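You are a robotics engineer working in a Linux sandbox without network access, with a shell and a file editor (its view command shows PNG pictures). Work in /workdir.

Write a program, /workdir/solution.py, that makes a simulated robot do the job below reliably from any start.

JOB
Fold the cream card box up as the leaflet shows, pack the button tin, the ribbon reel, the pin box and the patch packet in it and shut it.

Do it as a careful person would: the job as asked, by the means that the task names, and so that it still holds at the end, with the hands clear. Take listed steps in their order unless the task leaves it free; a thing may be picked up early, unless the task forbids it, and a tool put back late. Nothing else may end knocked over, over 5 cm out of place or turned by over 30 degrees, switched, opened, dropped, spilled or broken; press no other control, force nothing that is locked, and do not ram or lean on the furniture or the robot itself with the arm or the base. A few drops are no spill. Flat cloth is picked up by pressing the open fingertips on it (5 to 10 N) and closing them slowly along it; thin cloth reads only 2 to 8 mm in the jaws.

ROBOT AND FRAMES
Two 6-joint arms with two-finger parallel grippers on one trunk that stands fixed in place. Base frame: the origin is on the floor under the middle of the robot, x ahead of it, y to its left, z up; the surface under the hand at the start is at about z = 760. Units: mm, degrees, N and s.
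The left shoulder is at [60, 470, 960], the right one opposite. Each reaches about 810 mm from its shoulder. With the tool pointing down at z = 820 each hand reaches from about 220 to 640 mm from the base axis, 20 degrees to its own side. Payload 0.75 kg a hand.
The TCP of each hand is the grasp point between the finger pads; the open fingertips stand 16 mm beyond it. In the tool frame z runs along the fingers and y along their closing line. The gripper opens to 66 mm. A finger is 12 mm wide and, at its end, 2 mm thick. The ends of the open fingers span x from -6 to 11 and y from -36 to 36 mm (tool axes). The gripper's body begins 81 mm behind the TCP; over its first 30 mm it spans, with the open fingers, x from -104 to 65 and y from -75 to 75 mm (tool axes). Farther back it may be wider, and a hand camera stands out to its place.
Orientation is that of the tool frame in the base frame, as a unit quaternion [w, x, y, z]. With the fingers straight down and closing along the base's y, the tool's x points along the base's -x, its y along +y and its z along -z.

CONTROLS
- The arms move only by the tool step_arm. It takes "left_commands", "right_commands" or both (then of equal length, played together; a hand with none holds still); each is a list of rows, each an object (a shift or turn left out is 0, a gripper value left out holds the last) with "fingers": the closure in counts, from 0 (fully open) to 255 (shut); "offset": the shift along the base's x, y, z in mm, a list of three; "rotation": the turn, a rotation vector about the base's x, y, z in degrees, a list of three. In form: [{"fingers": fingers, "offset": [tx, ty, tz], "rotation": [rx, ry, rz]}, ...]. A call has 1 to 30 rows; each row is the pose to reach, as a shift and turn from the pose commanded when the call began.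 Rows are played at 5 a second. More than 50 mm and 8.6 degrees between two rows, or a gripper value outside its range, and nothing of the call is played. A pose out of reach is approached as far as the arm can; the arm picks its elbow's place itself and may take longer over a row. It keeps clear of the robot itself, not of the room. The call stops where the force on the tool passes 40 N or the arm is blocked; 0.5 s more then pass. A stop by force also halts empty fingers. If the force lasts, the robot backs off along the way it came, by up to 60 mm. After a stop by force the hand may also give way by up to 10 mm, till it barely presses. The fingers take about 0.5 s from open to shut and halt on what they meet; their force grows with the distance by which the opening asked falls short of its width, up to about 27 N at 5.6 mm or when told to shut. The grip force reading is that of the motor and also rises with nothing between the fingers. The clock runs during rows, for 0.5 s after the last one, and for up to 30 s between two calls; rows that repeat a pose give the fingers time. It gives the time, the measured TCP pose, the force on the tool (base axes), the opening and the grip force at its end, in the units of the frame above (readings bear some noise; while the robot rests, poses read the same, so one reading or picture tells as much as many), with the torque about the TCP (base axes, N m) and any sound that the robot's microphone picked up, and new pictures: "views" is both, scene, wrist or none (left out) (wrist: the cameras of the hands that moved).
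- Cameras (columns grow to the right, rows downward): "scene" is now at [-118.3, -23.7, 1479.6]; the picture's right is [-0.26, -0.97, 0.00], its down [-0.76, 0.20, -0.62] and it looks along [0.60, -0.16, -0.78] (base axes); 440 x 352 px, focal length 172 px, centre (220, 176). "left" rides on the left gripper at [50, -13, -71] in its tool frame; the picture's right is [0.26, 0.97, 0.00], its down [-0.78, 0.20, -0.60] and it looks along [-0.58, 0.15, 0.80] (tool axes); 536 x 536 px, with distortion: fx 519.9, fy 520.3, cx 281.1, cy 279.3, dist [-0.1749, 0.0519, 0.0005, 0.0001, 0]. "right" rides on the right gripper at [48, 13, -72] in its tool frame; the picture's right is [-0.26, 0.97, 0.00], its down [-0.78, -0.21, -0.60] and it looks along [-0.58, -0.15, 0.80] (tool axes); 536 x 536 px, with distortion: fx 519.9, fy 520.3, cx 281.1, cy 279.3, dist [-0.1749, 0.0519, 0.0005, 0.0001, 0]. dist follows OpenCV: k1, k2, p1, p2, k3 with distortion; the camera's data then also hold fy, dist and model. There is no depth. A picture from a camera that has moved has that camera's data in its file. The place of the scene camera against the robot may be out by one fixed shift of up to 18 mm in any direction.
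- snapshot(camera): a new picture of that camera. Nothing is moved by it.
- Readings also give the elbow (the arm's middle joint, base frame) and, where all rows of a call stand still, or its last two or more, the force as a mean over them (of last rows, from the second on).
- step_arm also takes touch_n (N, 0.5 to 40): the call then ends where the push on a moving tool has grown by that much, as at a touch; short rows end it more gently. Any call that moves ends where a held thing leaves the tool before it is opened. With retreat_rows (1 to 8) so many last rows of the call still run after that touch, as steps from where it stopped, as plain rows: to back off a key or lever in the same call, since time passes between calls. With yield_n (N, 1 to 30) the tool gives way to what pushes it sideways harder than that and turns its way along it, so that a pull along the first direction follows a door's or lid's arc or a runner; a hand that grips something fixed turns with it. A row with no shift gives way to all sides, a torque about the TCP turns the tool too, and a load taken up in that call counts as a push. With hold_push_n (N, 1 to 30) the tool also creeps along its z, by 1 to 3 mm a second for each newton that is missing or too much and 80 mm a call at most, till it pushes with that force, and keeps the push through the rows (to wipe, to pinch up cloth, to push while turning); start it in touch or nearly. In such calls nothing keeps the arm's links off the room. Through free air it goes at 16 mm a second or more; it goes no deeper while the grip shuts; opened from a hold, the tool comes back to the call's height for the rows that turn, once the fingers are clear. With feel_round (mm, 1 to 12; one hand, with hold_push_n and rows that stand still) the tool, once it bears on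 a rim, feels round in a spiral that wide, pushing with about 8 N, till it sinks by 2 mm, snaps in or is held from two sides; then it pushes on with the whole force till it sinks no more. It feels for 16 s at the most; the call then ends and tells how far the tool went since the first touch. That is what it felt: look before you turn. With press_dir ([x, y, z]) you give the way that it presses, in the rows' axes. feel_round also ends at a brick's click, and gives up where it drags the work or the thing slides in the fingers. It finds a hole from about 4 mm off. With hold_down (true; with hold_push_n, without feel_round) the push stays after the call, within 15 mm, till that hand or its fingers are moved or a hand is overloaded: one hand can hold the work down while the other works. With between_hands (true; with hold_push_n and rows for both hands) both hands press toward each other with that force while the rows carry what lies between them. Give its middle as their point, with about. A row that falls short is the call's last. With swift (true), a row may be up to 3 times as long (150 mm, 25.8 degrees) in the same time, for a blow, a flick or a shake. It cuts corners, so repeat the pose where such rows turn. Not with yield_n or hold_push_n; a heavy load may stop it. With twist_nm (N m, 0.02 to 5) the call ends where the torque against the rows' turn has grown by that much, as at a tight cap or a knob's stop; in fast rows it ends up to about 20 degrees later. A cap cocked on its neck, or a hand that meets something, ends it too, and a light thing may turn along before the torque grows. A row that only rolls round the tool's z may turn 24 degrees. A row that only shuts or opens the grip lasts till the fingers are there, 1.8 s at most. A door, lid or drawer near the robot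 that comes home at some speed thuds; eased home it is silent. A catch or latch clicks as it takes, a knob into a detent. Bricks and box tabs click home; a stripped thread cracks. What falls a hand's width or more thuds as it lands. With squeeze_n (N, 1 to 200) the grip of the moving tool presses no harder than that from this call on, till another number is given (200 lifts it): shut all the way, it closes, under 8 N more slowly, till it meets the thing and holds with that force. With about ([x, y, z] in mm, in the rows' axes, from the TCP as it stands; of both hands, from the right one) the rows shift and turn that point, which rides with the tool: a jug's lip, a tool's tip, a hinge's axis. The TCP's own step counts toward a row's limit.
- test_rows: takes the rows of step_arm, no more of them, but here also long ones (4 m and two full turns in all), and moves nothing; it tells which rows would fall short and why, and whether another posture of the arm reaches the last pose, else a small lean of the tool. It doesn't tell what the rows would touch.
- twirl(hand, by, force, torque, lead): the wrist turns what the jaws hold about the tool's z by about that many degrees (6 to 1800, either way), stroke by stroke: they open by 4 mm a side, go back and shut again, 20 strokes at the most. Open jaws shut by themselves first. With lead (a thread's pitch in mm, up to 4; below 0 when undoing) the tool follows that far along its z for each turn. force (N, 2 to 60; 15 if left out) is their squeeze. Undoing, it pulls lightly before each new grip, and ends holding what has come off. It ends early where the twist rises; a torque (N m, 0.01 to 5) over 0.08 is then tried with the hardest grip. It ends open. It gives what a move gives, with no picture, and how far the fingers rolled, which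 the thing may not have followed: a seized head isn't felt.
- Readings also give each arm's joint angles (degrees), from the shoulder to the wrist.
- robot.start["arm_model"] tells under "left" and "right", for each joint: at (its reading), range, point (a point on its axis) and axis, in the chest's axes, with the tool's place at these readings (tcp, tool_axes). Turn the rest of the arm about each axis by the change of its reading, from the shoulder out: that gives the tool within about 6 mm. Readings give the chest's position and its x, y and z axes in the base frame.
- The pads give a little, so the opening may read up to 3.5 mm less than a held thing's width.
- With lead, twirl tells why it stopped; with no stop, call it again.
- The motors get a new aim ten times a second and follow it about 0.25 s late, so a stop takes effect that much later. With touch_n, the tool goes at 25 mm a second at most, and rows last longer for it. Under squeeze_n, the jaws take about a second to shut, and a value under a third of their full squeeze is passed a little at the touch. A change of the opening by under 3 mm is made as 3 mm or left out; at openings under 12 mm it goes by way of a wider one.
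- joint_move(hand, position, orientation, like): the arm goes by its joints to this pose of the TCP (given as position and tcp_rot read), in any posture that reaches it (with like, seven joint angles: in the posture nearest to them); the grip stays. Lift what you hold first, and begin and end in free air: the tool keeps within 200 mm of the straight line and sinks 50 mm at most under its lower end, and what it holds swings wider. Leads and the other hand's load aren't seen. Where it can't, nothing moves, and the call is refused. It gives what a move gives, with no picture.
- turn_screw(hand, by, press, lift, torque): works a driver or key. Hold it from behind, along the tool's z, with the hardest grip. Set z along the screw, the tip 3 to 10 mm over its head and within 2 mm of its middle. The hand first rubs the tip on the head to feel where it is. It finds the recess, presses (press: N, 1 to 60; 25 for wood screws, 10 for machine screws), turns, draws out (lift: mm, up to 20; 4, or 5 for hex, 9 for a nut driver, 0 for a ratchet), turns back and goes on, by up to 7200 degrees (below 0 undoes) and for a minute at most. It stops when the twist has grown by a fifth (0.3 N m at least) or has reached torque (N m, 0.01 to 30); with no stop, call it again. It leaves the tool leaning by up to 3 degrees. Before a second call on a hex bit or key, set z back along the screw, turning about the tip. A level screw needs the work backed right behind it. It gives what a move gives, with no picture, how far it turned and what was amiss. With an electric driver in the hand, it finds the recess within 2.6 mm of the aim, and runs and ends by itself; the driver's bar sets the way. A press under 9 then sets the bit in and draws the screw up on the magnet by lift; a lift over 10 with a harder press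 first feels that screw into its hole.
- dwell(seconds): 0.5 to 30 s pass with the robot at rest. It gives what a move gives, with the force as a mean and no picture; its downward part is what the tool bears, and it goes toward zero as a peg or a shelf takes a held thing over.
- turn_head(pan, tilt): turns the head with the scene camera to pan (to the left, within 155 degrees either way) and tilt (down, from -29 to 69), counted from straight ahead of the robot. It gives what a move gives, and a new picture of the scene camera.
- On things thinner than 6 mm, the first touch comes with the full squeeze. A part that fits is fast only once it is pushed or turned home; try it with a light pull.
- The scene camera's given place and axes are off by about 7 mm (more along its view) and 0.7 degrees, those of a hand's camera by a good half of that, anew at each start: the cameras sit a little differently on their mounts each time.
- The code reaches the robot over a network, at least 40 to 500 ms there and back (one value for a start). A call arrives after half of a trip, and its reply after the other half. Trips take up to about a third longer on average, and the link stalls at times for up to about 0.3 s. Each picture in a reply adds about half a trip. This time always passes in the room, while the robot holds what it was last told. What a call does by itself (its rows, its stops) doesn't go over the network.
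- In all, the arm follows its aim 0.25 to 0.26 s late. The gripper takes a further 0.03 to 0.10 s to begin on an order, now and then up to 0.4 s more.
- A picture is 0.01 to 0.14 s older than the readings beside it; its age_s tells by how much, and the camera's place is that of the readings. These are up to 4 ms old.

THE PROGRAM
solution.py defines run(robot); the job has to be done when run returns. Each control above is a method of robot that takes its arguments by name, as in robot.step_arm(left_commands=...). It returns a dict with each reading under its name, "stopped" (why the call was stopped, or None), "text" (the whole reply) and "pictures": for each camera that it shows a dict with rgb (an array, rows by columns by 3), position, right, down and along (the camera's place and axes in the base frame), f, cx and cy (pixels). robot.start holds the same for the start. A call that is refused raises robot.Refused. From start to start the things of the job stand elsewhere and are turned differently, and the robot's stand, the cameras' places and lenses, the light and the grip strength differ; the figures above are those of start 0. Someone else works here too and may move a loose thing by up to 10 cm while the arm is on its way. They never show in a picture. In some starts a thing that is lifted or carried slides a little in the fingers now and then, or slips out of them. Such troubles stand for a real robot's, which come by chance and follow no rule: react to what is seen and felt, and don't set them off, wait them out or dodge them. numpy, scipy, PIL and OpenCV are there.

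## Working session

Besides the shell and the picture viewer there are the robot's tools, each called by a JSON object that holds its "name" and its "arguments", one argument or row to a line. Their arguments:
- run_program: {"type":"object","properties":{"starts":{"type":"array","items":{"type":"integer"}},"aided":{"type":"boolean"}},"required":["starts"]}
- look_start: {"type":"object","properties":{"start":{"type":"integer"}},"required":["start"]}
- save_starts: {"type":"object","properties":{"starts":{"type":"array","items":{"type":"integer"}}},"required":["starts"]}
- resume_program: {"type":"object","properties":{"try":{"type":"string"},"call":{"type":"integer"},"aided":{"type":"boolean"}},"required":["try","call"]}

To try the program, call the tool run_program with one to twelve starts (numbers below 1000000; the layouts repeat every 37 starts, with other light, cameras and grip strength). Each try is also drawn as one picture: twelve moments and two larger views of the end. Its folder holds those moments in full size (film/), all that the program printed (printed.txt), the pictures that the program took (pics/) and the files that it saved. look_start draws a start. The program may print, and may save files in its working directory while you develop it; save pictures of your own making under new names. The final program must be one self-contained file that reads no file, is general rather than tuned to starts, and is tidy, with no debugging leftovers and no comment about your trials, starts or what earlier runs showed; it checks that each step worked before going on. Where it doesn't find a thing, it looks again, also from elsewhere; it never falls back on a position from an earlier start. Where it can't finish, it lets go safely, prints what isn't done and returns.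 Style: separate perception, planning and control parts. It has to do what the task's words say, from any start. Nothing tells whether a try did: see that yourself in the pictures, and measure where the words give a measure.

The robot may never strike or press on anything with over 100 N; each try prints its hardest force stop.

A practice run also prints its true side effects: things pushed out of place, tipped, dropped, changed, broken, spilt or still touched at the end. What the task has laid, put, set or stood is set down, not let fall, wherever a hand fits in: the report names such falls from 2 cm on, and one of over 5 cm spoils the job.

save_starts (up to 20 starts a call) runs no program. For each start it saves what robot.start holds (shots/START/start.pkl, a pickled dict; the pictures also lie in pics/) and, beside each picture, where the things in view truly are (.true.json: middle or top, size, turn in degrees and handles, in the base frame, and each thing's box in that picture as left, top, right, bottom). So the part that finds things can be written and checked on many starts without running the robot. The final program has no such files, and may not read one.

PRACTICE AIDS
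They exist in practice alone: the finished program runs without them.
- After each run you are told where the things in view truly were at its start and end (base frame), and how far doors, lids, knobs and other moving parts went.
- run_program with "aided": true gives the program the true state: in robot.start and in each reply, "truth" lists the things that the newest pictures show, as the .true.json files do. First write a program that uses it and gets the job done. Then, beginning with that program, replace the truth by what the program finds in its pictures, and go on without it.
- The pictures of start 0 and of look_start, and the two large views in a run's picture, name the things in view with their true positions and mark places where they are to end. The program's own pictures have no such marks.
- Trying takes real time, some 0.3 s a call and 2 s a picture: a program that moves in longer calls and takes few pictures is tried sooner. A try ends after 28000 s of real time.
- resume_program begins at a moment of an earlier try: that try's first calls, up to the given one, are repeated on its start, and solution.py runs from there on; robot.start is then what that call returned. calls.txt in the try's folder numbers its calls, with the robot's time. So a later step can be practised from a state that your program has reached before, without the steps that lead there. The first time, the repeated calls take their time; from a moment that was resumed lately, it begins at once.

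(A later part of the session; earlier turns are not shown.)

```bash
cd /workdir; cat dev/vision.py dev/devtools.py
```

```text
from scipy.optimize import least_squares
THICK=3.0
def mirror(P): return [(-x,y) for x,y in P][::-1]
def both(P): return list(P)+mirror(P)
SIDE=[(96.5,-88.4),(147.3,-88.4),(147.3,88.4),(96.5,88.4)]
EAR_F=[(99.6,88.4),(145.6,88.4),(145.6,127.5),(135.4,148),(99.6,148)]
EAR_B=[(99.6,-146),(135.4,-146),(145.6,-126.7),(145.6,-88.4),(99.6,-88.4)]
WING=[(91.5,-309.4),(135.1,-291.8),(135,-195.4),(127.5,-180),(118.5,-166),(109,-156),(100,-150),(91.5,-148.5)]
# name: parent, point on the crease, direction away from the parent, outline
PANELS={'base':(None,None,None,both([(96.5,-91.5),(96.5,91.5)])),
 'side+':('base',(96.5,0),(1,0),SIDE),'side-':('base',(-96.5,0),(-1,0),mirror(SIDE)),
 'fear+':('side+',(122,88.4),(0,1),EAR_F),'fear-':('side-',(-122,88.4),(0,1),mirror(EAR_F)),
 'bear+':('side+',(122,-88.4),(0,-1),EAR_B),'bear-':('side-',(-122,-88.4),(0,-1),mirror(EAR_B)),
 'front':('base',(0,91.5),(0,1),both([(97.5,91.5),(97.5,142.6)])),
 'top':('front',(0,142.6),(0,1),both([(94,142.6),(94,149.3)])),
 'inner':('top',(0,149.3),(0,1),both([(94,149.3),(91.6,198.4),(71,198.4),(69,201.3),(38,201.3),(36,198.4)])),
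 'back':('base',(0,-91.5),(0,-1),both([(96.5,-142.7),(96.5,-91.5)])),
 'lid':('back',(0,-142.7),(0,-1),both([(92.9,-316),(92.9,-142.7)])),
 'wing+':('lid',(91.5,-230),(1,0),WING),'wing-':('lid',(-91.5,-230),(-1,0),mirror(WING)),
 'flap':('lid',(0,-316),(0,-1),both([(75.1,-358.6),(87.5,-316)]))}
NAMES=list(PANELS); HINGES=NAMES[1:]
SLOTS=[[(35,82.6),(35,87),(71.2,87),(71.2,82.6)]]; SLOTS.append(mirror(SLOTS[0]))
def frames(ang):
    F={'base':np.eye(4)}
    for n in HINGES:
        par,p,d,_=PANELS[n]
        F[n]=F[par]@turn_about((d[1],-d[0],0),(p[0],p[1],THICK/2),ang.get(n,0.))
    return F
def inside(poly,x,y):
    res=np.zeros(np.shape(x),bool)
    for (x0,y0),(x1,y1) in zip(poly,poly[1:]+poly[:1]):
        if y0!=y1: res^=((y0>y)!=(y1>y))&(x<x0+(y-y0)*(x1-x0)/(y1-y0))
    return res
def outline_samples(step=5.):
    rows=[]
    for k,n in enumerate(NAMES):
        for poly in [PANELS[n][3]]+(SLOTS if n=='base' else []):
            for a,b in zip(poly,poly[1:]+poly[:1]):
                a,b=np.array(a,float),np.array(b,float); L=np.linalg.norm(b-a)
                if L<4: continue
                t=(b-a)/L; nrm=np.array([t[1],-t[0]]); m=max(1,int(L/step))
                for s in (np.arange(m)+.5)/m:
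                    p=a+s*(b-a); q=p+0.5*nrm
                    joined=any(inside(PANELS[o][3],*q) for o in NAMES if o!=n and (PANELS[o][0]==n or PANELS[n][0]==o))
                    near=any(inside(PANELS[o][3],*(p+4.2*nrm)) for o in NAMES if o!=n) or poly is not PANELS[n][3]
                    rows.append((k,*p,*nrm,joined,near))
    return np.array(rows,float)
EDGE=outline_samples()
class View:
    def __init__(s,pic,hand=None,gap=66.,mount=None):
        s.f=np.array([pic['f'],pic.get('fy',pic['f'])]); s.c=np.array([pic['cx'],pic['cy']]); s.dist=np.array(pic.get('dist',np.zeros(5)))
        s.T=pose(ortho(np.array([pic['right'],pic['down'],pic['along']],float).T),pic['position'])
        s.rgb=np.ascontiguousarray(pic['rgb']); s.h,s.w=s.rgb.shape[:2]; s.hand=hand; s.gap=gap
        s.lum=np.log(s.rgb.astype(np.float32)@np.float32([.35,.45,.2])+12)
        s.free=np.zeros((s.h,s.w),np.uint8); s.free[3:-3,3:-3]=1
        if hand:
            for sg in (1,-1):
                P=apply(inv(CAMT[hand] if mount is None else mount),finger_points(sg,gap)); P=P[P[:,2]>3]
                uv=np.clip(s.pix(P),-3000,3000)
                m=np.zeros_like(s.free); cv2.fillConvexPoly(m,cv2.convexHull(uv.astype(np.int32)),1)
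                s.free[cv2.dilate(m,np.ones((61,61) if mount is None else (15,15),np.uint8))>0]=0
        s._g={}
    def pix(s,X):
        z=np.maximum(X[...,2],1.); x=X[...,0]/z; y=X[...,1]/z; k1,k2,p1,p2,k3=s.dist
        r2=np.minimum(x*x+y*y,1.2); k=1+k1*r2+k2*r2*r2
        return np.stack([x*k+2*p1*x*y+p2*(r2+2*x*x),y*k+p1*(r2+2*y*y)+2*p2*x*y],-1)*s.f+s.c
    def rays(s,uv):
        K=np.array([[s.f[0],0,s.c[0]],[0,s.f[1],s.c[1]],[0,0,1]])
        n=cv2.undistortPoints(np.asarray(uv,float).reshape(-1,1,2),K,s.dist.astype(float)).reshape(-1,2)
        return np.c_[n,np.ones(len(n))]
    def ok(s,uv):
        u=np.clip(np.rint(uv[...,0]),0,s.w-1).astype(int); v=np.clip(np.rint(uv[...,1]),0,s.h-1).astype(int)
        return s.free[v,u]>0
    def grad(s,sig):
        if sig not in s._g:
            b=cv2.GaussianBlur(s.lum,(0,0),sig)
            s._g[sig]=np.dstack([cv2.Sobel(b,cv2.CV_32F,1,0),cv2.Sobel(b,cv2.CV_32F,0,1)])*(sig*2.5/8)
        return s._g[sig]
    def slope(s,uv,n,sig):
        uv=uv.astype(np.float32); g=cv2.remap(s.grad(sig),uv[...,0],uv[...,1],cv2.INTER_LINEAR)
        return (g*n).sum(-1)
def finger_points(sg,gap):
    return np.array([(x,sg*(gap/2+y),16.7-h) for h in np.linspace(0,62,12)
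                     for x,y in ((-2-.41*h,.12*h),(7.8+.41*h,.12*h),(7.8+.25*h,1.3+.43*h),(-2-.25*h,1.3+.43*h))])
def flat_edges():
    E=EDGE[EDGE[:,5]==0]
    return np.c_[E[:,1:3],np.full(len(E),THICK)],np.c_[E[:,3:5],np.zeros(len(E))],E[:,6]>0
def image_edges(view,C,P,N):
    """C: box -> camera.  Pixels of the edge points, and outward normals in the picture."""
    X=apply(C,P); uv=view.pix(X); t=view.pix(X+np.cross([0,0,1.],N)@C[:3,:3].T)-uv; o=view.pix(X+N@C[:3,:3].T)-uv
    n=np.c_[t[:,1],-t[:,0]]; n/=np.linalg.norm(n,axis=1,keepdims=True)+1e-9
    n*=np.sign((n*o).sum(1))[:,None]
    return uv,n,view.ok(uv)&(X[:,2]>30)
def search_flat(view,B,reach,turn,step,sig):
    """Best shift and turn of the flat blank on the table, about the guess B (box -> base)."""
    P,N,near=flat_edges(); P,N=P[~near][::2],N[~near][::2]; best=(-1e9,None); W=inv(view.T)
    g=np.arange(-reach,reach+.1,step); D=np.stack(np.meshgrid(g,g,[0.]),-1).reshape(-1,3)
    for a in np.arange(-turn,turn+.1,step/3.):
        Ba=B@turn_about('z',(0,-60,0),a); C=W@Ba; _,n,_=image_edges(view,C,P,N)
        uv=view.pix(apply(C,P)[None]+(D@W[:3,:3].T)[:,None])
        sc=(np.clip(-view.slope(uv,n,sig),-.1,.25)*view.ok(uv)).sum(1); k=sc.argmax()
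        if sc[k]>best[0]: best=(sc[k],pose(None,D[k])@Ba)
    return best[1],best[0]
def match(view,uv,n,reach,sig=1.0):
    d=np.arange(-reach,reach+.01,.5); s=-view.slope(uv[:,None]+d[None,:,None]*n[:,None],n[:,None],sig)
    w=np.clip(s,0,None)**.5*np.exp(-.5*(d/(.8*reach))**2); w[:,1:-1]*=(s[:,1:-1]>=s[:,:-2])&(s[:,1:-1]>s[:,2:]); w[:,[0,-1]]=0
    k=np.clip(w.argmax(1),1,len(d)-2); i=np.arange(len(k)); a,b,c=s[i,k-1],s[i,k],s[i,k+1]
    off=d[k]+.25*(a-c)/np.minimum(a-2*b+c,-1e-6)
    return off,np.where(w[i,k]>0,b,0)
def twist(x,about): 
    R=from_rotvec(x[:3]); return pose(R,about-R@about+x[3:6])
def fit_flat(view,C,prior=(3.,15.)):
    P,N,near=flat_edges(); C0=C; x=np.zeros(6); about=np.array([0,0,90.])
    for reach in (10,6,4,2.5,2):
        uv,n,ok=image_edges(view,twist(x,about)@C0,P,N)
        if reach>5: ok&=~near
        off,st=match(view,uv,n,reach); good=ok&(st>.04)
        if good.sum()<10: return None
        tgt=(uv+off[:,None]*n)[good]; Pg=P[good]; ng=n[good]
        def res(x): return np.r_[((view.pix(apply(twist(x,about)@C0,Pg))-tgt)*ng).sum(1),.2*x[:3]/prior[0],.2*x[3:]/prior[1]]
        sol=least_squares(res,x,loss='cauchy',f_scale=reach/4); x=sol.x
    r=sol.fun[:-6]; cov=np.linalg.inv(sol.jac.T@sol.jac)
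    return twist(x,about)@C0,dict(n=int(ok.sum()),inl=int((abs(r)<1).sum()),rms=float(np.sqrt(np.mean(np.minimum(r*r,1)))),sd=np.sqrt(np.diag(cov)))
def draw(view,C,ang={},gamma=.6):
    im=(255*(view.rgb/255.)**gamma).astype(np.uint8).copy(); F=frames(ang)
    for k,nm in enumerate(NAMES):
        E=EDGE[EDGE[:,0]==k]; X=apply(C@F[nm],np.c_[E[:,1:3],np.full(len(E),THICK)]); uv=view.pix(X)
        for p,o,z in zip(uv,view.ok(uv),X[:,2]):
            if z>20 and abs(p).max()<2000: cv2.circle(im,tuple(int(v*16) for v in p),14,(255,0,0) if o else (0,0,255),-1,cv2.LINE_AA,4)
    return im
import pickle,os
LOG=open('log.txt','w'); TRACE=[]; NS=[0]
def log(*a): print(*a,file=LOG,flush=True)
def snap(im,tag):
    NS[0]+=1; cv2.imwrite('d%03d_%s.jpg'%(NS[0],tag),im[:,:,::-1],[1,92])
def trace(h):
    r=h.reply
    for l in re.findall('.*(?:sound|click|hear).*',r['text']): log('SOUND',l[:100])
    for l in re.findall('.*(?:fell short|falls short|out of reach|clear of).*',r['text'])[:1]: log('SHORT',l[:140])
    TRACE.append(dict(h=h.name,cmd=h.cmd,M=tcp_of(r,h.name),F=r[h.name+'_wrist_force'],mom=r[h.name+'_moment'],t=r['time_s']))
SHORT={'left side':'side+','right side':'side-','left front ear':'fear+','right front ear':'fear-','left back ear':'bear+','right back ear':'bear-','front wall':'front','wall top':'top','inner wall':'inner','back wall':'back','lid':'lid','left lid wing':'wing+','right lid wing':'wing-','lid flap':'flap'}
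def truth(r):
    out={}
    for t in r.get('truth',[]):
        n=t['name'].replace('cream card box ','')
        if n in SHORT: out[SHORT[n]]=t['now']
        if n=='cream card box': out['box']=(t['centre'],round((t['yaw'])%360-180,1),t['tilt'])
    return out
def true_box(robot):
    b=[t for t in robot.start['truth'] if t['name']=='cream card box'][0]
    return pose(rot('z',b['yaw']-180),[*b['centre'][:2],760])
def report(h,tag,B,cams=('left',)):
    T=truth(h.reply)
    for c in cams:
        r=h.robot.snapshot(camera=c); T.update(truth(r)); snap((255*(r['pictures'][c]['rgb']/255.)**.6).astype(np.uint8),tag+'_'+c)
    log(tag,'tip',apply(inv(B)@h.now(),TIP),'aim',apply(inv(B)@h.aim,TIP),'F',h.force(),'gap',h.opening(),'grip',h.reply[h.name+'_grasp_force'],{k:v for k,v in T.items() if v!=0})
def save(name,obj): pickle.dump(obj,open(name+'.pkl','wb'))
def cached_cal(R,robot):
    B=true_box(robot); key='/workdir/dev/cache_%d_%d_%d.pkl'%(B[0,3],-B[1,3],robot.start['right_position'][2])
    if os.path.exists(key):
        R.cal,B=pickle.load(open(key,'rb')); R.calibrated=True; return B
    B=calibrate(R,B)
    try: pickle.dump((R.cal,B),open(key,'wb'))
    except OSError as e: log('no cache',e); save('cal',(R.cal,B))
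    return B
import glob
def checkpoint(robot,tag,**state):
    t=robot.dwell(seconds=.5)['time_s']; out={}
    for k,v in state.items():
        out[k]=('hand',{a:b for a,b in v.__dict__.items() if a not in ('robot','shot','reply')}) if type(v).__name__=='Hand' else ('val',v)
    pickle.dump((tag,t,out),open('ck_%s.pkl'%tag,'wb')); log('CHECKPOINT',tag,t)
def restore(robot):
    t=robot.start['time_s']; f=open('/workdir/dev/resume.txt').read().strip(); tag,t0,out=pickle.load(open(f,'rb')); log('RESUME',tag,t0,t); st={}
    for k,(kind,v) in out.items():
        if kind=='hand': h=Hand(robot,v['name']); h.__dict__.update(v); st[k]=h
        else: st[k]=v
    return st
CEN={'side-':(-122.1,0),'side+':(122.1,0),'front':(0,117.2),'fear-':(-122,117.5),'fear+':(122,117.5),'top':(0,146.1),'inner':(0,174.4),'back':(0,-117.4),'bear-':(-122,-116.8),'bear+':(122,-116.8),'lid':(0,-229.5)}
PIV={'side-':(-96.5,0),'side+':(96.5,0),'front':(0,91.5),'fear-':(-122.8,88.3),'fear+':(122.8,88.3),'top':(0,142.6),'inner':(0,149.3),'back':(0,-91.5),'bear-':(-122.8,-88.4),'bear+':(122.8,-88.4),'lid':(0,-142.7),'wing-':(-91.4,-229.5),'wing+':(91.4,-229.5),'flap':(0,-316)}
ANG={}
def true_state(r):
    """Box pose from the truth of a reply (also updates ANG)."""
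    items=[]; B0=None
    for t in r.get('truth',[]):
        n=SHORT.get(t['name'].replace('cream card box ',''))
        if n: ANG[n]=t['now']; items.append((n,t))
        if t['name']=='cream card box': B0=pose(rot('z',t['yaw']-180),[*t['centre'][:2],760]); items.append(('base',t))
    if B0 is None:
        if len(items)<2: return None
        B0=ANG['B']
    F=frames(ANG); P=[]; Q=[]; seen={n for n,_ in items}|{'base'}
    def chain(n): return n=='base' or (n in seen and chain(PANELS[n][0]))
    for n,t in items:
        if n=='base': P.append([0,0,1.5]); Q.append(t['centre']); continue
        if chain(PANELS[n][0]): P.append(apply(F[n],[*PIV[n],1.5])); Q.append(t['pivot'])
        if n in CEN and chain(n): P.append(apply(F[n],[*CEN[n],1.5])); Q.append(t['centre'])
    P=np.array(P); Q=np.array(Q,float)
    x=least_squares(lambda x:np.r_[(apply(B0@twist(x,np.zeros(3)),P)-Q).ravel(),x[:3]*.1],np.zeros(6)).x
    ANG['B']=B0@twist(x,np.zeros(3)); return ANG['B']
def brief(B):
    if B is None: return '-'
    r=rotvec(B[:3,:3]); return '(%.1f %.1f %.1f|%.1f %.1f %.1f)'%(*B[:3,3],*r)
def where(robot,cams=('scene',)):
    r=None
    for c in cams: r=robot.snapshot(camera=c)
    T=true_state(r); return flat_pose(flat_params(T))
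def rep(h,tag,B,cams=(),keys=None):
    r=h.reply
    for c in cams:
        r=h.robot.snapshot(camera=c); snap((255*(r['pictures'][c]['rgb']/255.)**.6).astype(np.uint8),tag+'_'+c)
    T=true_state(r); C=inv(B)@h.now(); g=h.opening(); f=lambda v:'['+' '.join('%.1f'%x for x in v)+']'
    log(tag,f(apply(C,TIP-[0,g/2,0])),f(apply(C,TIP+[0,g/2,0])),'F',f(h.force()),'g%.1f/%.1f'%(g,h.reply[h.name+'_grasp_force']),brief(None if T is None else inv(B)@T),' '.join('%s=%.1f'%(k,v) for k,v in ANG.items() if k!='B' and abs(v)>.3 and (keys is None or k in keys)))
```

```bash
cd /workdir; cat dev/fold.py dev/lid.py; echo ------; cat dev/e10.py; echo -----; cat dev/e14.py; echo; ls dev
```

```text
RELIEF=.12; TILT_MAX=45.
def rest_after(angle,hinges=1): return max(0,.6*(angle-14*hinges))
class Crease:
    """A crease that lies on the table, as a plane: u runs outward from it, z up.
    links: (length, share of the angle, fixed angle) of the panels beyond it."""
    def __init__(s,B,name,along=0.,flip=False,links=None,top=45.):
        _,p,d,poly=PANELS[name]; s.out=B[:3,:3]@[*d,0]; s.axis=np.cross(s.out,[0,0,1])
        s.origin=apply(B,[*p,0])+along*s.axis; s.links=links or [(max((np.array(poly)-p)@d),1,0)]
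        s.R=B[:3,:3]@rot('z',(90 if d[0] else 0)+(180 if flip else 0))@DOWN; s.sign=np.sign(s.R[:,1]@s.out)
        s.top=top; s.width=max(l for l,_,_ in s.links); s.hinges=sum(k>0 for _,k,_ in s.links)
    def at(s,tilt,gap,d,dz=0.):
        """The inner fingertip stands on the card, d inside the crease."""
        return tip_pose(rot(s.axis,tilt)@s.R,s.origin-d*s.out+[0,0,THICK+dz],-s.sign*gap/2)
    def face(s,angle,side=1):
        p=np.array([0,THICK/2]); a=0; P=[]
        for length,share,fixed in s.links:
            a+=np.radians(share*angle+fixed); t=np.array([np.cos(a),np.sin(a)])
            P.append(p+np.outer(np.linspace(0,length,100),t)+side*THICK/2*np.array([t[1],-t[0]])); p=p+length*t
        return np.vstack(P)
    def seen(s,angle,d,tilt,side=1):
        """The panel's face along the closing line and up the fingers, from the inner fingertip."""
        a=np.radians(tilt); P=s.face(angle,side)-[-d,THICK-1]
        return P@[np.cos(a),np.sin(a)],P@[-np.sin(a),np.cos(a)]
    def gap(s,angle,d,tilt):
        q,h=s.seen(angle,d,tilt); return max((q-RELIEF*h)[h>(-3.5 if angle<90 else 0)],default=0.)
    def room(s,angle,d,tilt):
        q,h=s.seen(angle,d,tilt,-1); return min((q+RELIEF*h)[h>0],default=99.)
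    def angle_at(s,gap,d,tilt):
        A=np.arange(tilt+15,181.); return A[np.argmin([abs(s.gap(a,d,tilt)-gap) for a in A])]
    def anchor(s,angle): return float(min(66-(7 if angle<15 else 4.5)-s.gap(angle,0,0),s.width+4))
    def plan(s,start,goal,d):
        """(angle, tilt, gap) of one stroke: the edge rides on the outer finger, later the fingertip pushes the face."""
        path=[]; k=np.argmax(s.seen(start,d,0)[0]) if start<60 else -1; h0=s.seen(start,d,0)[1][k]
        for angle in np.r_[np.arange(start+5,goal-2,5.),goal]:
            e=s.face(angle)[k]-[-d,THICK-1]; tip=s.face(angle)[-35]-[-d,THICK-1]
            ride=np.degrees(np.arctan2(e[1],e[0])-np.arcsin(min(1,h0/np.linalg.norm(e)))); push=np.degrees(np.arctan2(tip[1],tip[0]))
            tilt=min(s.top,ride if angle<75 else push if angle>130 else max(ride,min(push,angle-55)))
            if (ride>s.top and angle-tilt<52) or s.room(angle,d,tilt)<1: break
            path.append((angle,tilt,s.gap(angle,d,tilt)))
        return path
DBG=dict(B=None,K=None)
def note(hand,tag,cams=()): rep(hand,tag,DBG['B'],cams,DBG['K'])
def hover(hand,T,gap,above=75):
    hand.follow([(pose(None,[0,0,above])@T,gap)],30); hand.sync()
def brief_note(hand,c,g):
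    true_state(hand.reply); f=hand.force(); a=sum(ANG.get(k,0) for k in DBG['K'])
    DBG['line']+=' | %.0f g%+.1f N%.0f P%+.0f'%(a,hand.opening()-g,f[2],f@c.out)
def stroke(hand,c,start,goal,d=None):
    """One anchored stroke.  Gives the angle that the panel got to, or None where it slipped."""
    d=d or c.anchor(start); t0=-2.8 if start<12 else 0; g0=c.gap(start,d,t0); DBG['line']='d%.0f'%d
    hand.follow([(c.at(t0,66,d,7),66)],10); hand.follow([(c.at(t0,66,d),66)],2); hand.press(PAR['N'])
    shift=0; tilt=t0
    if start<32:
        hand.follow([(c.at(t0,g0+2,d),g0+2)],1.5,push=hand.push); hand.follow([(c.at(t0,g0,d),0)],5,gap=0,hold=4,push=hand.push,squeeze_n=PAR['S'])
        shift=float(np.clip(hand.opening()-g0+1,-4,4)); brief_note(hand,c,g0)
    path=c.plan(start,goal,d+shift); reached=None
    if start<12: path=[(start,t,g0+shift) for t in (-2,-.5,1.5)]+path
    for part in np.array_split(path,int(np.ceil(len(path)/5))):
        riding=part[0][0]-part[0][1]<38 and start<32
        way=[(c.at(t,g-1,d),g-(5 if riding else 1)) for a,t,g in part]
        hand.follow(way,6 if riding else 8,gap=way[0][1] if riding else None,push=hand.trim(PAR['N'] if part[-1][0]<140 else 28),squeeze_n=PAR['S'] if riding else 25)
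        angle,tilt,g=part[-1]; brief_note(hand,c,g-1)
        if riding and hand.opening()<g-7: reached=None; break
        reached=angle
    g=hand.opening()
    hand.follow([(c.at(tilt,min(66,g+6),d),min(66,g+6))],2,gap=g,push=[0,0,-14])
    hand.follow([(c.at(min(tilt,25),66,d),66),(c.at(0,66,d),66)],5,push=[0,0,-10])
    hand.follow([(c.at(0,66,d,7),66)],7)
    return reached
PAR=dict(N=24,S=9)
def astride(B,anchor,azimuth,tilt,gap,flip,dz=0.):
    """One fingertip stands on the card at anchor; the other lies gap away toward the azimuth, raised by the tilt."""
    R=B[:3,:3]@rot('z',azimuth)@rot('y',-tilt)@rot('z',90 if flip else -90)@DOWN
    return tip_pose(R,apply(B,[*anchor,THICK+dz]),gap/2 if flip else -gap/2),gap
def fold_ear(hand,B,sx,sy):
    az=lambda a:np.degrees(np.arctan2(sy*np.sin(np.radians(a)),sx*np.cos(np.radians(a))))
    way=[(35,66),(55,66),(75,66),(92,66),(106,61),(114,49),(116,35),(115,21),(113,12),(113,4)]
    def path(flip,dz=0): return [astride(B,(81*sx,56*sy),az(a),5 if g>30 else 9,g,flip,dz) for a,g in way]
    def cost(flip):
        Q=[hand.joints(T) for T,_ in path(flip)]
        return 1e9 if any(q is None for q in Q) or np.abs(np.diff(Q,axis=0)).max()>90 else np.abs(np.array(Q)[:,5]).max()
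    flip=min((False,True),key=cost); P=path(flip); DBG['line']='flip %d %.0f'%(flip,cost(flip))
    def say():
        T=true_state(hand.reply); DBG['line']+=' | '+'/'.join('%.0f'%ANG.get(k,0) for k in DBG['K'])+' g%.0f N%.0f'%(hand.opening(),hand.force()[2])
    hover(hand,*P[0]); hand.follow(path(flip,7)[:1],10); hand.follow(P[:1],2); hand.press(22); say()
    for part in (P[1:3],P[3:4],P[4:6],P[6:9]):
        hand.follow(part,7,push=hand.trim(22),squeeze_n=12); say()
    hand.follow([(P[9][0],0)],gap=0,hold=3,push=hand.push); say()
    hand.follow([P[7],P[6],P[5],P[4]],4,gap=12,push=[0,0,-14]); hand.follow([path(flip,75)[4]],12)
def crease(hand,make,keys,goal,OFF,start=0.,tries=7,wide=0,d0=None):
    DBG['K']=keys; log('---',keys); B=OFF@where(hand.robot,('scene',))
    for it in range(tries):
        DBG['B']=B; c=make(B)
        if it==0:
            hover(hand,c.at(0,66,c.anchor(start)-wide),66)
            if wide: hand.follow([c.at(0,66,c.anchor(start)-wide,8)],10)
        got=stroke(hand,c,start,goal,d0 if start<8 else None); B1=OFF@where(hand.robot,('right','scene')); start=sum(ANG.get(k,0) for k in keys)
        log(DBG['line'],'=> got',got and round(got),'rest %.1f'%start,'moved',flat_params(B1)-flat_params(B)); B=B1
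        if got and got>=goal-1: break
    hand.follow([pose(None,[0,0,70])@hand.aim],15)

def wall_point(angle,radius): return np.array([0,THICK/2])+radius*heading(angle)+THICK/2*heading(angle-90)
HEM=np.array([-1.3,59.2])
def hem_point(direction,radius): return HEM+radius*heading(direction)+THICK/2*heading(direction-90)
def span(c,inner,outer,lean=0.):
    """Pose and gap with the fingertips at two points of the crease's plane; lean turns the hand about the line between them."""
    d=np.subtract(outer,inner); gap=float(np.linalg.norm(d)); tilt=np.degrees(np.arctan2(d[1],d[0]))
    R=rot(c.axis,tilt)@rot(c.out,lean)@c.R
    return tip_pose(R,c.origin+inner[0]*c.out+[0,0,inner[1]],-c.sign*gap/2),gap
def stand(B,x,y,dz=0.,turn=0.): return tip_pose(B[:3,:3]@rot('z',turn)@DOWN,apply(B,[x,y,THICK+dz]))
def drag(hand,B,goal,at=(0,0)):
    hover(hand,stand(B,*at),66); hand.follow([stand(B,*at,7)],10); hand.follow([stand(B,*at)],2); hand.press(12)
    way=goal[:3,3]-B[:3,3]; hand.servo([stand(goal,*at)],8,tol=2.5,push=hand.push+4*unit(way)); hand.relax()
    hand.follow([stand(goal,*at,5)],2); hand.follow([stand(goal,*at,110)],15)
def hold_side(hand,B,name):
    c=Crease(B,name,25 if name=='side+' else -25); d=22; log('hold at',apply(inv(B),c.origin))
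    hover(hand,c.at(0,66,d),66,85); hand.follow([c.at(0,66,d,7)],10); hand.follow([c.at(0,66,d)],2); hand.press(20)
    g=c.gap(80,d,20); hand.follow([(c.at(20,56,d),56),(c.at(20,g,d),g)],5,push=hand.push,squeeze_n=8)
    g=c.gap(92,d,20); hand.follow([(c.at(20,g,d),g-3)],2,hold=2,push=hand.trim(20),squeeze_n=8); note(hand,'hold')
    return c,d
def release_side(hand,c,d):
    g=hand.opening(); hand.follow([(c.at(20,g+12,d),g+12)],2,gap=g,push=[0,0,-14])
    hand.follow([(c.at(0,66,d),66)],5,push=[0,0,-10]); hand.follow([c.at(0,66,d,7)],7); hand.follow([c.at(0,66,d,95)],15); note(hand,'released')
def left_plan(c,rest,tilt,lean):
    up=heading(132); raise_=[]; push=[]
    for a in np.linspace(rest-10,90,8):
        P=wall_point(a,np.interp(a,[55,90],[36,47])); raise_.append(span(c,P+66*up,P,lean))
    for D in (150,160,170,180,190,200,210,220,230):
        Q=hem_point(D,30); t=np.interp(D,[165,215],[48,tilt]); gap=(THICK/2+np.interp(D,[155,185],[0,2])-Q[0])/np.cos(np.radians(t))
        push.append(span(c,Q,Q+gap*heading(-t),lean))
    return raise_,push
def left_options(L,B,rest):
    for tilt in (32,36,40,45):
        for lean in (0,12,-12,24,-24):
            for flip in (True,False):
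                c=Crease(B,'front',-68,flip); plan=left_plan(c,rest,tilt,lean); way=[T for T,_ in plan[0]+plan[1]]
                if all(L.reaches(T) and L.joints(T)[4]>24 for T in way): log('left',tilt,lean,flip,L.joints(way[0])); yield c,lean,plan
def tuck_front(R,L,B,rest):
    c,lean,(raise_,push)=next(left_options(L,B,rest)); inward=-B[:3,1]
    held=hold_side(R,B,'side-')
    T=raise_[0][0]; L.travel(T@pose(None,[0,0,-90]),66); L.sync(); L.follow([T],10)
    L.servo(raise_[1:],4,push=3*inward,limit=16); note(L,'raise',('right','left'))
    for w in push[:4]:
        L.servo([w],squeeze_n=27,limit=12,tries=2,push=[0,0,-3 if w is push[0] else -8]); note(L,'lay')
        if L.force()[2]>12 and w is not push[0]: break
    checkpoint(R.robot,'laid',R=R,L=L,B=B)
    release_side(R,*held); held=hold_side(R,B,'side+'); note(L,'both',('scene','left'))
    for w in push[3:]:
        L.servo([w],squeeze_n=27,limit=20,tries=2,push=[0,0,-6]); note(L,'push')
    release_side(R,*held)
    checkpoint(R.robot,'held',R=R,L=L,B=B,lean=lean,flip=c.sign<0)
    clamp_hem(R,L,B,c,lean)
def clamp_hem(R,L,B,left,lean):
    c=Crease(B,'front',55)
    def at(u,z,tilt,gap): Q=np.array([u,z]); return span(c,Q,Q+gap*heading(tilt))
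    R.follow([at(-48,100,0,62)],15); R.servo([at(-48,24,0,62)],8); note(R,'astride',('right',))
    R.follow([at(-30,22,0,34),at(-20,20,2,22)],3,squeeze_n=20); note(R,'closing')
    R.servo([at(-8,18,5,9.5)[0]],3,gap=0,hold=4,squeeze_n=14); note(R,'shut')
    L.relax(); L.follow([L.aim@pose(None,[0,0,-85])],8); note(L,'out')
    def top(z): Q=np.array([-14,z]); return span(left,Q,Q+heading(-48),lean)[0]
    L.follow([(top(85),0)],10); L.servo([top(62)],4); L.follow([top(56)],2)
    for f in (10,18,26,32):
        L.press(f,2); note(L,'f%d'%f)
        if ANG['top']>80: break
    for t in (4,8):
        if ANG['top']>80: break
        R.follow([turn_about(c.axis,apply(B,[55,93,18]),4)@R.aim],2,push=[0,0,-10]); note(R,'tilt%d'%t)
    L.relax(); L.follow([top(95)],5); R.relax(); R.follow([],gap=30,hold=3); R.follow([pose(None,[0,0,100])@R.aim],10); note(R,'done',('right','scene'))
def fresh(robot,old):
    h=Hand(robot,old.name); h.cal=old.cal; h.calibrated=True; h.gap=h.opening(); return h
def grip_side(B,sx,y,z,lean=0.,turn=90):
    """Jaws across a side wall; the hand leans toward the front by lean."""
    return tip_pose(B[:3,:3]@rot('x',-lean)@rot('z',turn)@DOWN,apply(B,[sx*96.8,y,z]))
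def shift_box(hand,B,goal,sx=1,y=0,turn=90):
    T=grip_side(B,sx,y,34,0,turn); hover(hand,T,30,60); hand.follow([T],8); hand.follow([],gap=0,hold=5,squeeze_n=25)
    G=goal@inv(B)@T; up=pose(None,[0,0,3]); hand.follow([up@T,up@G],8); hand.servo([G],2); hand.relax()
    hand.follow([],gap=30,hold=3); hand.follow([pose(None,[0,0,80])@G],15)
def flap_grip(B,b1,b2,f,turn=0,depth=13):
    F=B@frames(dict(back=b1,lid=b2,flap=f))['flap']
    return tip_pose(F[:3,:3]@rot('x',90)@rot('z',turn)@DOWN,apply(F,[0,-358.6+depth,1.5]))
def lid_push(B,b1,b2,direction,s=150,x=0,out=0.):
    F=B@frames(dict(back=b1,lid=b2))['lid']
    return tip_pose(B[:3,:3]@rot('x',90-direction)@DOWN,apply(F,[x,-142.7-s,-out]))
def lid_span(B,b1,b2,s0=14,gap=66,lift=0.,out=0.):
    """Both fingertips on the lid's outer face, one by its crease."""
    F=B@frames(dict(back=b1,lid=b2))['lid']
    return tip_pose(F[:3,:3]@rot('x',180+lift)@rot('z',180)@DOWN,apply(F,[0,-142.7-s0,-out]),-gap/2)
def duet(a,path_a,b,path_b,push_a=(0,0,0),push_b=(0,0,0),**opt):
    """One row for each pair of poses."""
    rows={}; last={}
    for h,path,push in ((a,path_a,push_a),(b,path_b,push_b)):
        h.push=np.array(push,float); Ts=[h.order(h.joints(T),h.push) for T in path]; last[h]=Ts[-1]
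        rows[h.name+'_commands']=[dict(offset=[float(v) for v in T[:3,3]-h.cmd[:3,3]],rotation=[float(v) for v in rotvec(T[:3,:3]@h.cmd[:3,:3].T)],fingers=counts(h.gap)) for T in Ts]
    r=a.robot.step_arm(**rows,**opt)
    for h in (a,b): h.reply=r; h.cmd=last[h]
    trace(a)
    if r['stopped']: log('STOP duet',r['stopped'][:80])
def wing_point(B,b1,b2,sx,angle,s,w,out=0.):
    n='wing+' if sx>0 else 'wing-'
    return apply(B@frames({'back':b1,'lid':b2,n:angle})[n],[sx*(91.5+w),-142.7-s,1.5-out])
def wing_grip(B,b1,b2,pitch,angle=94): return tip_pose(B[:3,:3]@rot('x',pitch-90)@rot('z',-90)@DOWN,wing_point(B,b1,b2,-1,angle,132,17))
def wing_push(B,b1,b2,angle,lean=29,out=0.): return tip_pose(B[:3,:3]@rot("y",lean)@DOWN,wing_point(B,b1,b2,1,angle,115,40,5+out))
def across(B,x,rear,front,turn=0,lean=0.):
    """Pose and gap with the fingertips at two points (y, z) of the box's cross section."""
    d=np.subtract(front,rear); mid=np.add(front,rear)/2
    return tip_pose(B[:3,:3]@rot('x',np.degrees(np.arctan2(d[1],d[0])))@rot('y',lean)@rot('z',turn)@DOWN,apply(B,[x,*mid])),float(np.linalg.norm(d))
def section(name,y,out=0.,**ang): return apply(frames(ang)[name],[0,y,-out])[1:]
def back_hold(B,b1,e,out=0.):
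    a=dict(back=b1,lid=180-e-b1); rear=section('back',-130,out,**a); 
    return across(B,20,rear,section('lid',-142.7-50,out,**a))
def flap_push(B,e,f,turn,lean,out=0.,tilt=48,gap=30):
    P=section('flap',-316-25,out,back=89,lid=91-e,flap=f)
    return across(B,-35,P+gap*heading(180-tilt),P,turn,lean)
------
def run(robot):
    R=Hand(robot,'right'); L=Hand(robot,'left')
    B=cached_cal(R,robot); OFF=B@inv(flat_pose(flat_params(true_state(robot.start))))
    L.cal=pickle.load(open('/workdir/dev/calL19.pkl','rb')); L.calibrated=True
    L.travel(pose(DOWN,[330,120,1020]))
    for name in ('side+','side-'):
        crease(R,lambda B:Crease(B,name),[name],135,OFF,tries=5)
    B=OFF@where(robot,('right','scene'))
    for sx,sy,name,side in ((1,-1,'bear+','side+'),(1,1,'fear+','side+'),(-1,1,'fear-','side-'),(-1,-1,'bear-','side-')):
        DBG['K']=[name,side]; DBG['B']=B
        fold_ear(R,B,sx,sy); B1=OFF@where(robot,('right','scene')); log(name,DBG['line'],'=> rest',ANG[name],ANG[side],'moved',flat_params(B1)-flat_params(B)); B=B1
    checkpoint(robot,'ears',R=R,L=L,OFF=OFF)
    crease(R,lambda B:Crease(B,'top',links=[(6.7,.5,0),(49.1,.5,0)],top=50),['top','inner'],160,OFF)
    checkpoint(robot,'hem',R=R,L=L,OFF=OFF); s=ANG['top']+ANG['inner']
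    crease(R,lambda B:Crease(B,'front',links=[(51.1,1,0),(6.7,0,10),(3,0,s-10)],top=50),['front'],80,OFF,wide=16,d0=5.5,tries=4)
    B=OFF@where(robot,('right','scene')); drag(R,B,flat_pose([375,-250,0])); DBG['K']=None; DBG['B']=B=OFF@where(robot,('right','scene')); log(flat_params(B)); note(R,'dragged')
    checkpoint(robot,'wall',R=R,L=L,OFF=OFF)
    DBG['K']=['front','top','inner','side+','side-','fear+','fear-']
    tuck_front(R,L,B,ANG['front'])
    checkpoint(robot,'latched',R=R,L=L,OFF=OFF)
-----
def run(robot):
    st=restore(robot); R,L,OFF=fresh(robot,st['R']),st['L'],st['OFF']
    R.travel(pose(rot('z',90)@DOWN,[400,-300,950]),66); R.sync()
    B=OFF@where(robot,('right','scene')); DBG['K']=None
    shift_box(R,B,flat_pose([400,-235,5]),-1); B=OFF@where(robot,('right','scene')); log(flat_params(B))
    crease(R,lambda B:Crease(B,'wing-'),['wing-'],135,OFF,tries=3)
    if ANG['wing-']<40: return
    checkpoint(robot,'wings',R=R,L=L,OFF=OFF)
    B=OFF@where(robot,('right','scene')); shift_box(R,B,flat_pose([385,-235,0]),-1); DBG['B']=B=OFF@where(robot,('right','scene')); log(flat_params(B))
    DBG['K']=['back','lid','flap','wing+','wing-','bear+','bear-']
    R.travel(pose(None,[0,0,80])@flap_grip(B,0,0,73),30)
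    T=grip_side(B,-1,35,32,40,-90); log('left',L.joints(T))
    L.travel(T@pose(None,[0,0,-70]),30); L.sync(); L.servo([T],8); L.follow([],gap=0,hold=5,squeeze_n=27); L.press(12); note(L,'anchor',('left',))
    R.sync(); R.servo([flap_grip(B,0,0,73)],8); R.follow([],gap=0,hold=5,squeeze_n=27); note(R,'pinch')
    checkpoint(robot,'pinch',R=R,L=L,OFF=OFF,B=B)
    for b1,b2,f in ((8,0,70),(16,0,68),(26,0,65),(40,0,60),(55,0,55),(70,0,50),(85,0,42),(100,0,35),(100,10,27),(100,20,20),(90,25,25),(70,25,40),(50,25,55)):
        R.follow([flap_grip(B,b1,b2,f)],10); robot.snapshot(camera='scene'); note(R,'%d/%d/%d'%(b1,b2,f),('scene',))
    R.follow([],gap=40,hold=3); R.follow([R.aim@pose(None,[0,0,-60])],10); note(R,'free',('scene','right'))

006_start19.pkl
006_start21.pkl
an1.py
an2.py
b.sh
cache_395_300_1001.pkl
cal1.py
cal2.py
calL19.pkl
ck
control.py
core.py
devtools.py
e1.py
e10.py
e11.py
e12.py
e13.py
e14.py
e15.py
e16.py
e17.py
e18.py
e19.py
e2.py
e3.py
e4.py
e5.py
e6.py
e7.py
e8.py
e9.py
fing.py
fold.py
fold_old.py
hinges.py
lid.py
m.py
r.py
rect0.py
rect1.py
resume.txt
t1.py
t2.py
t3.py
vision.py
vt.py
```

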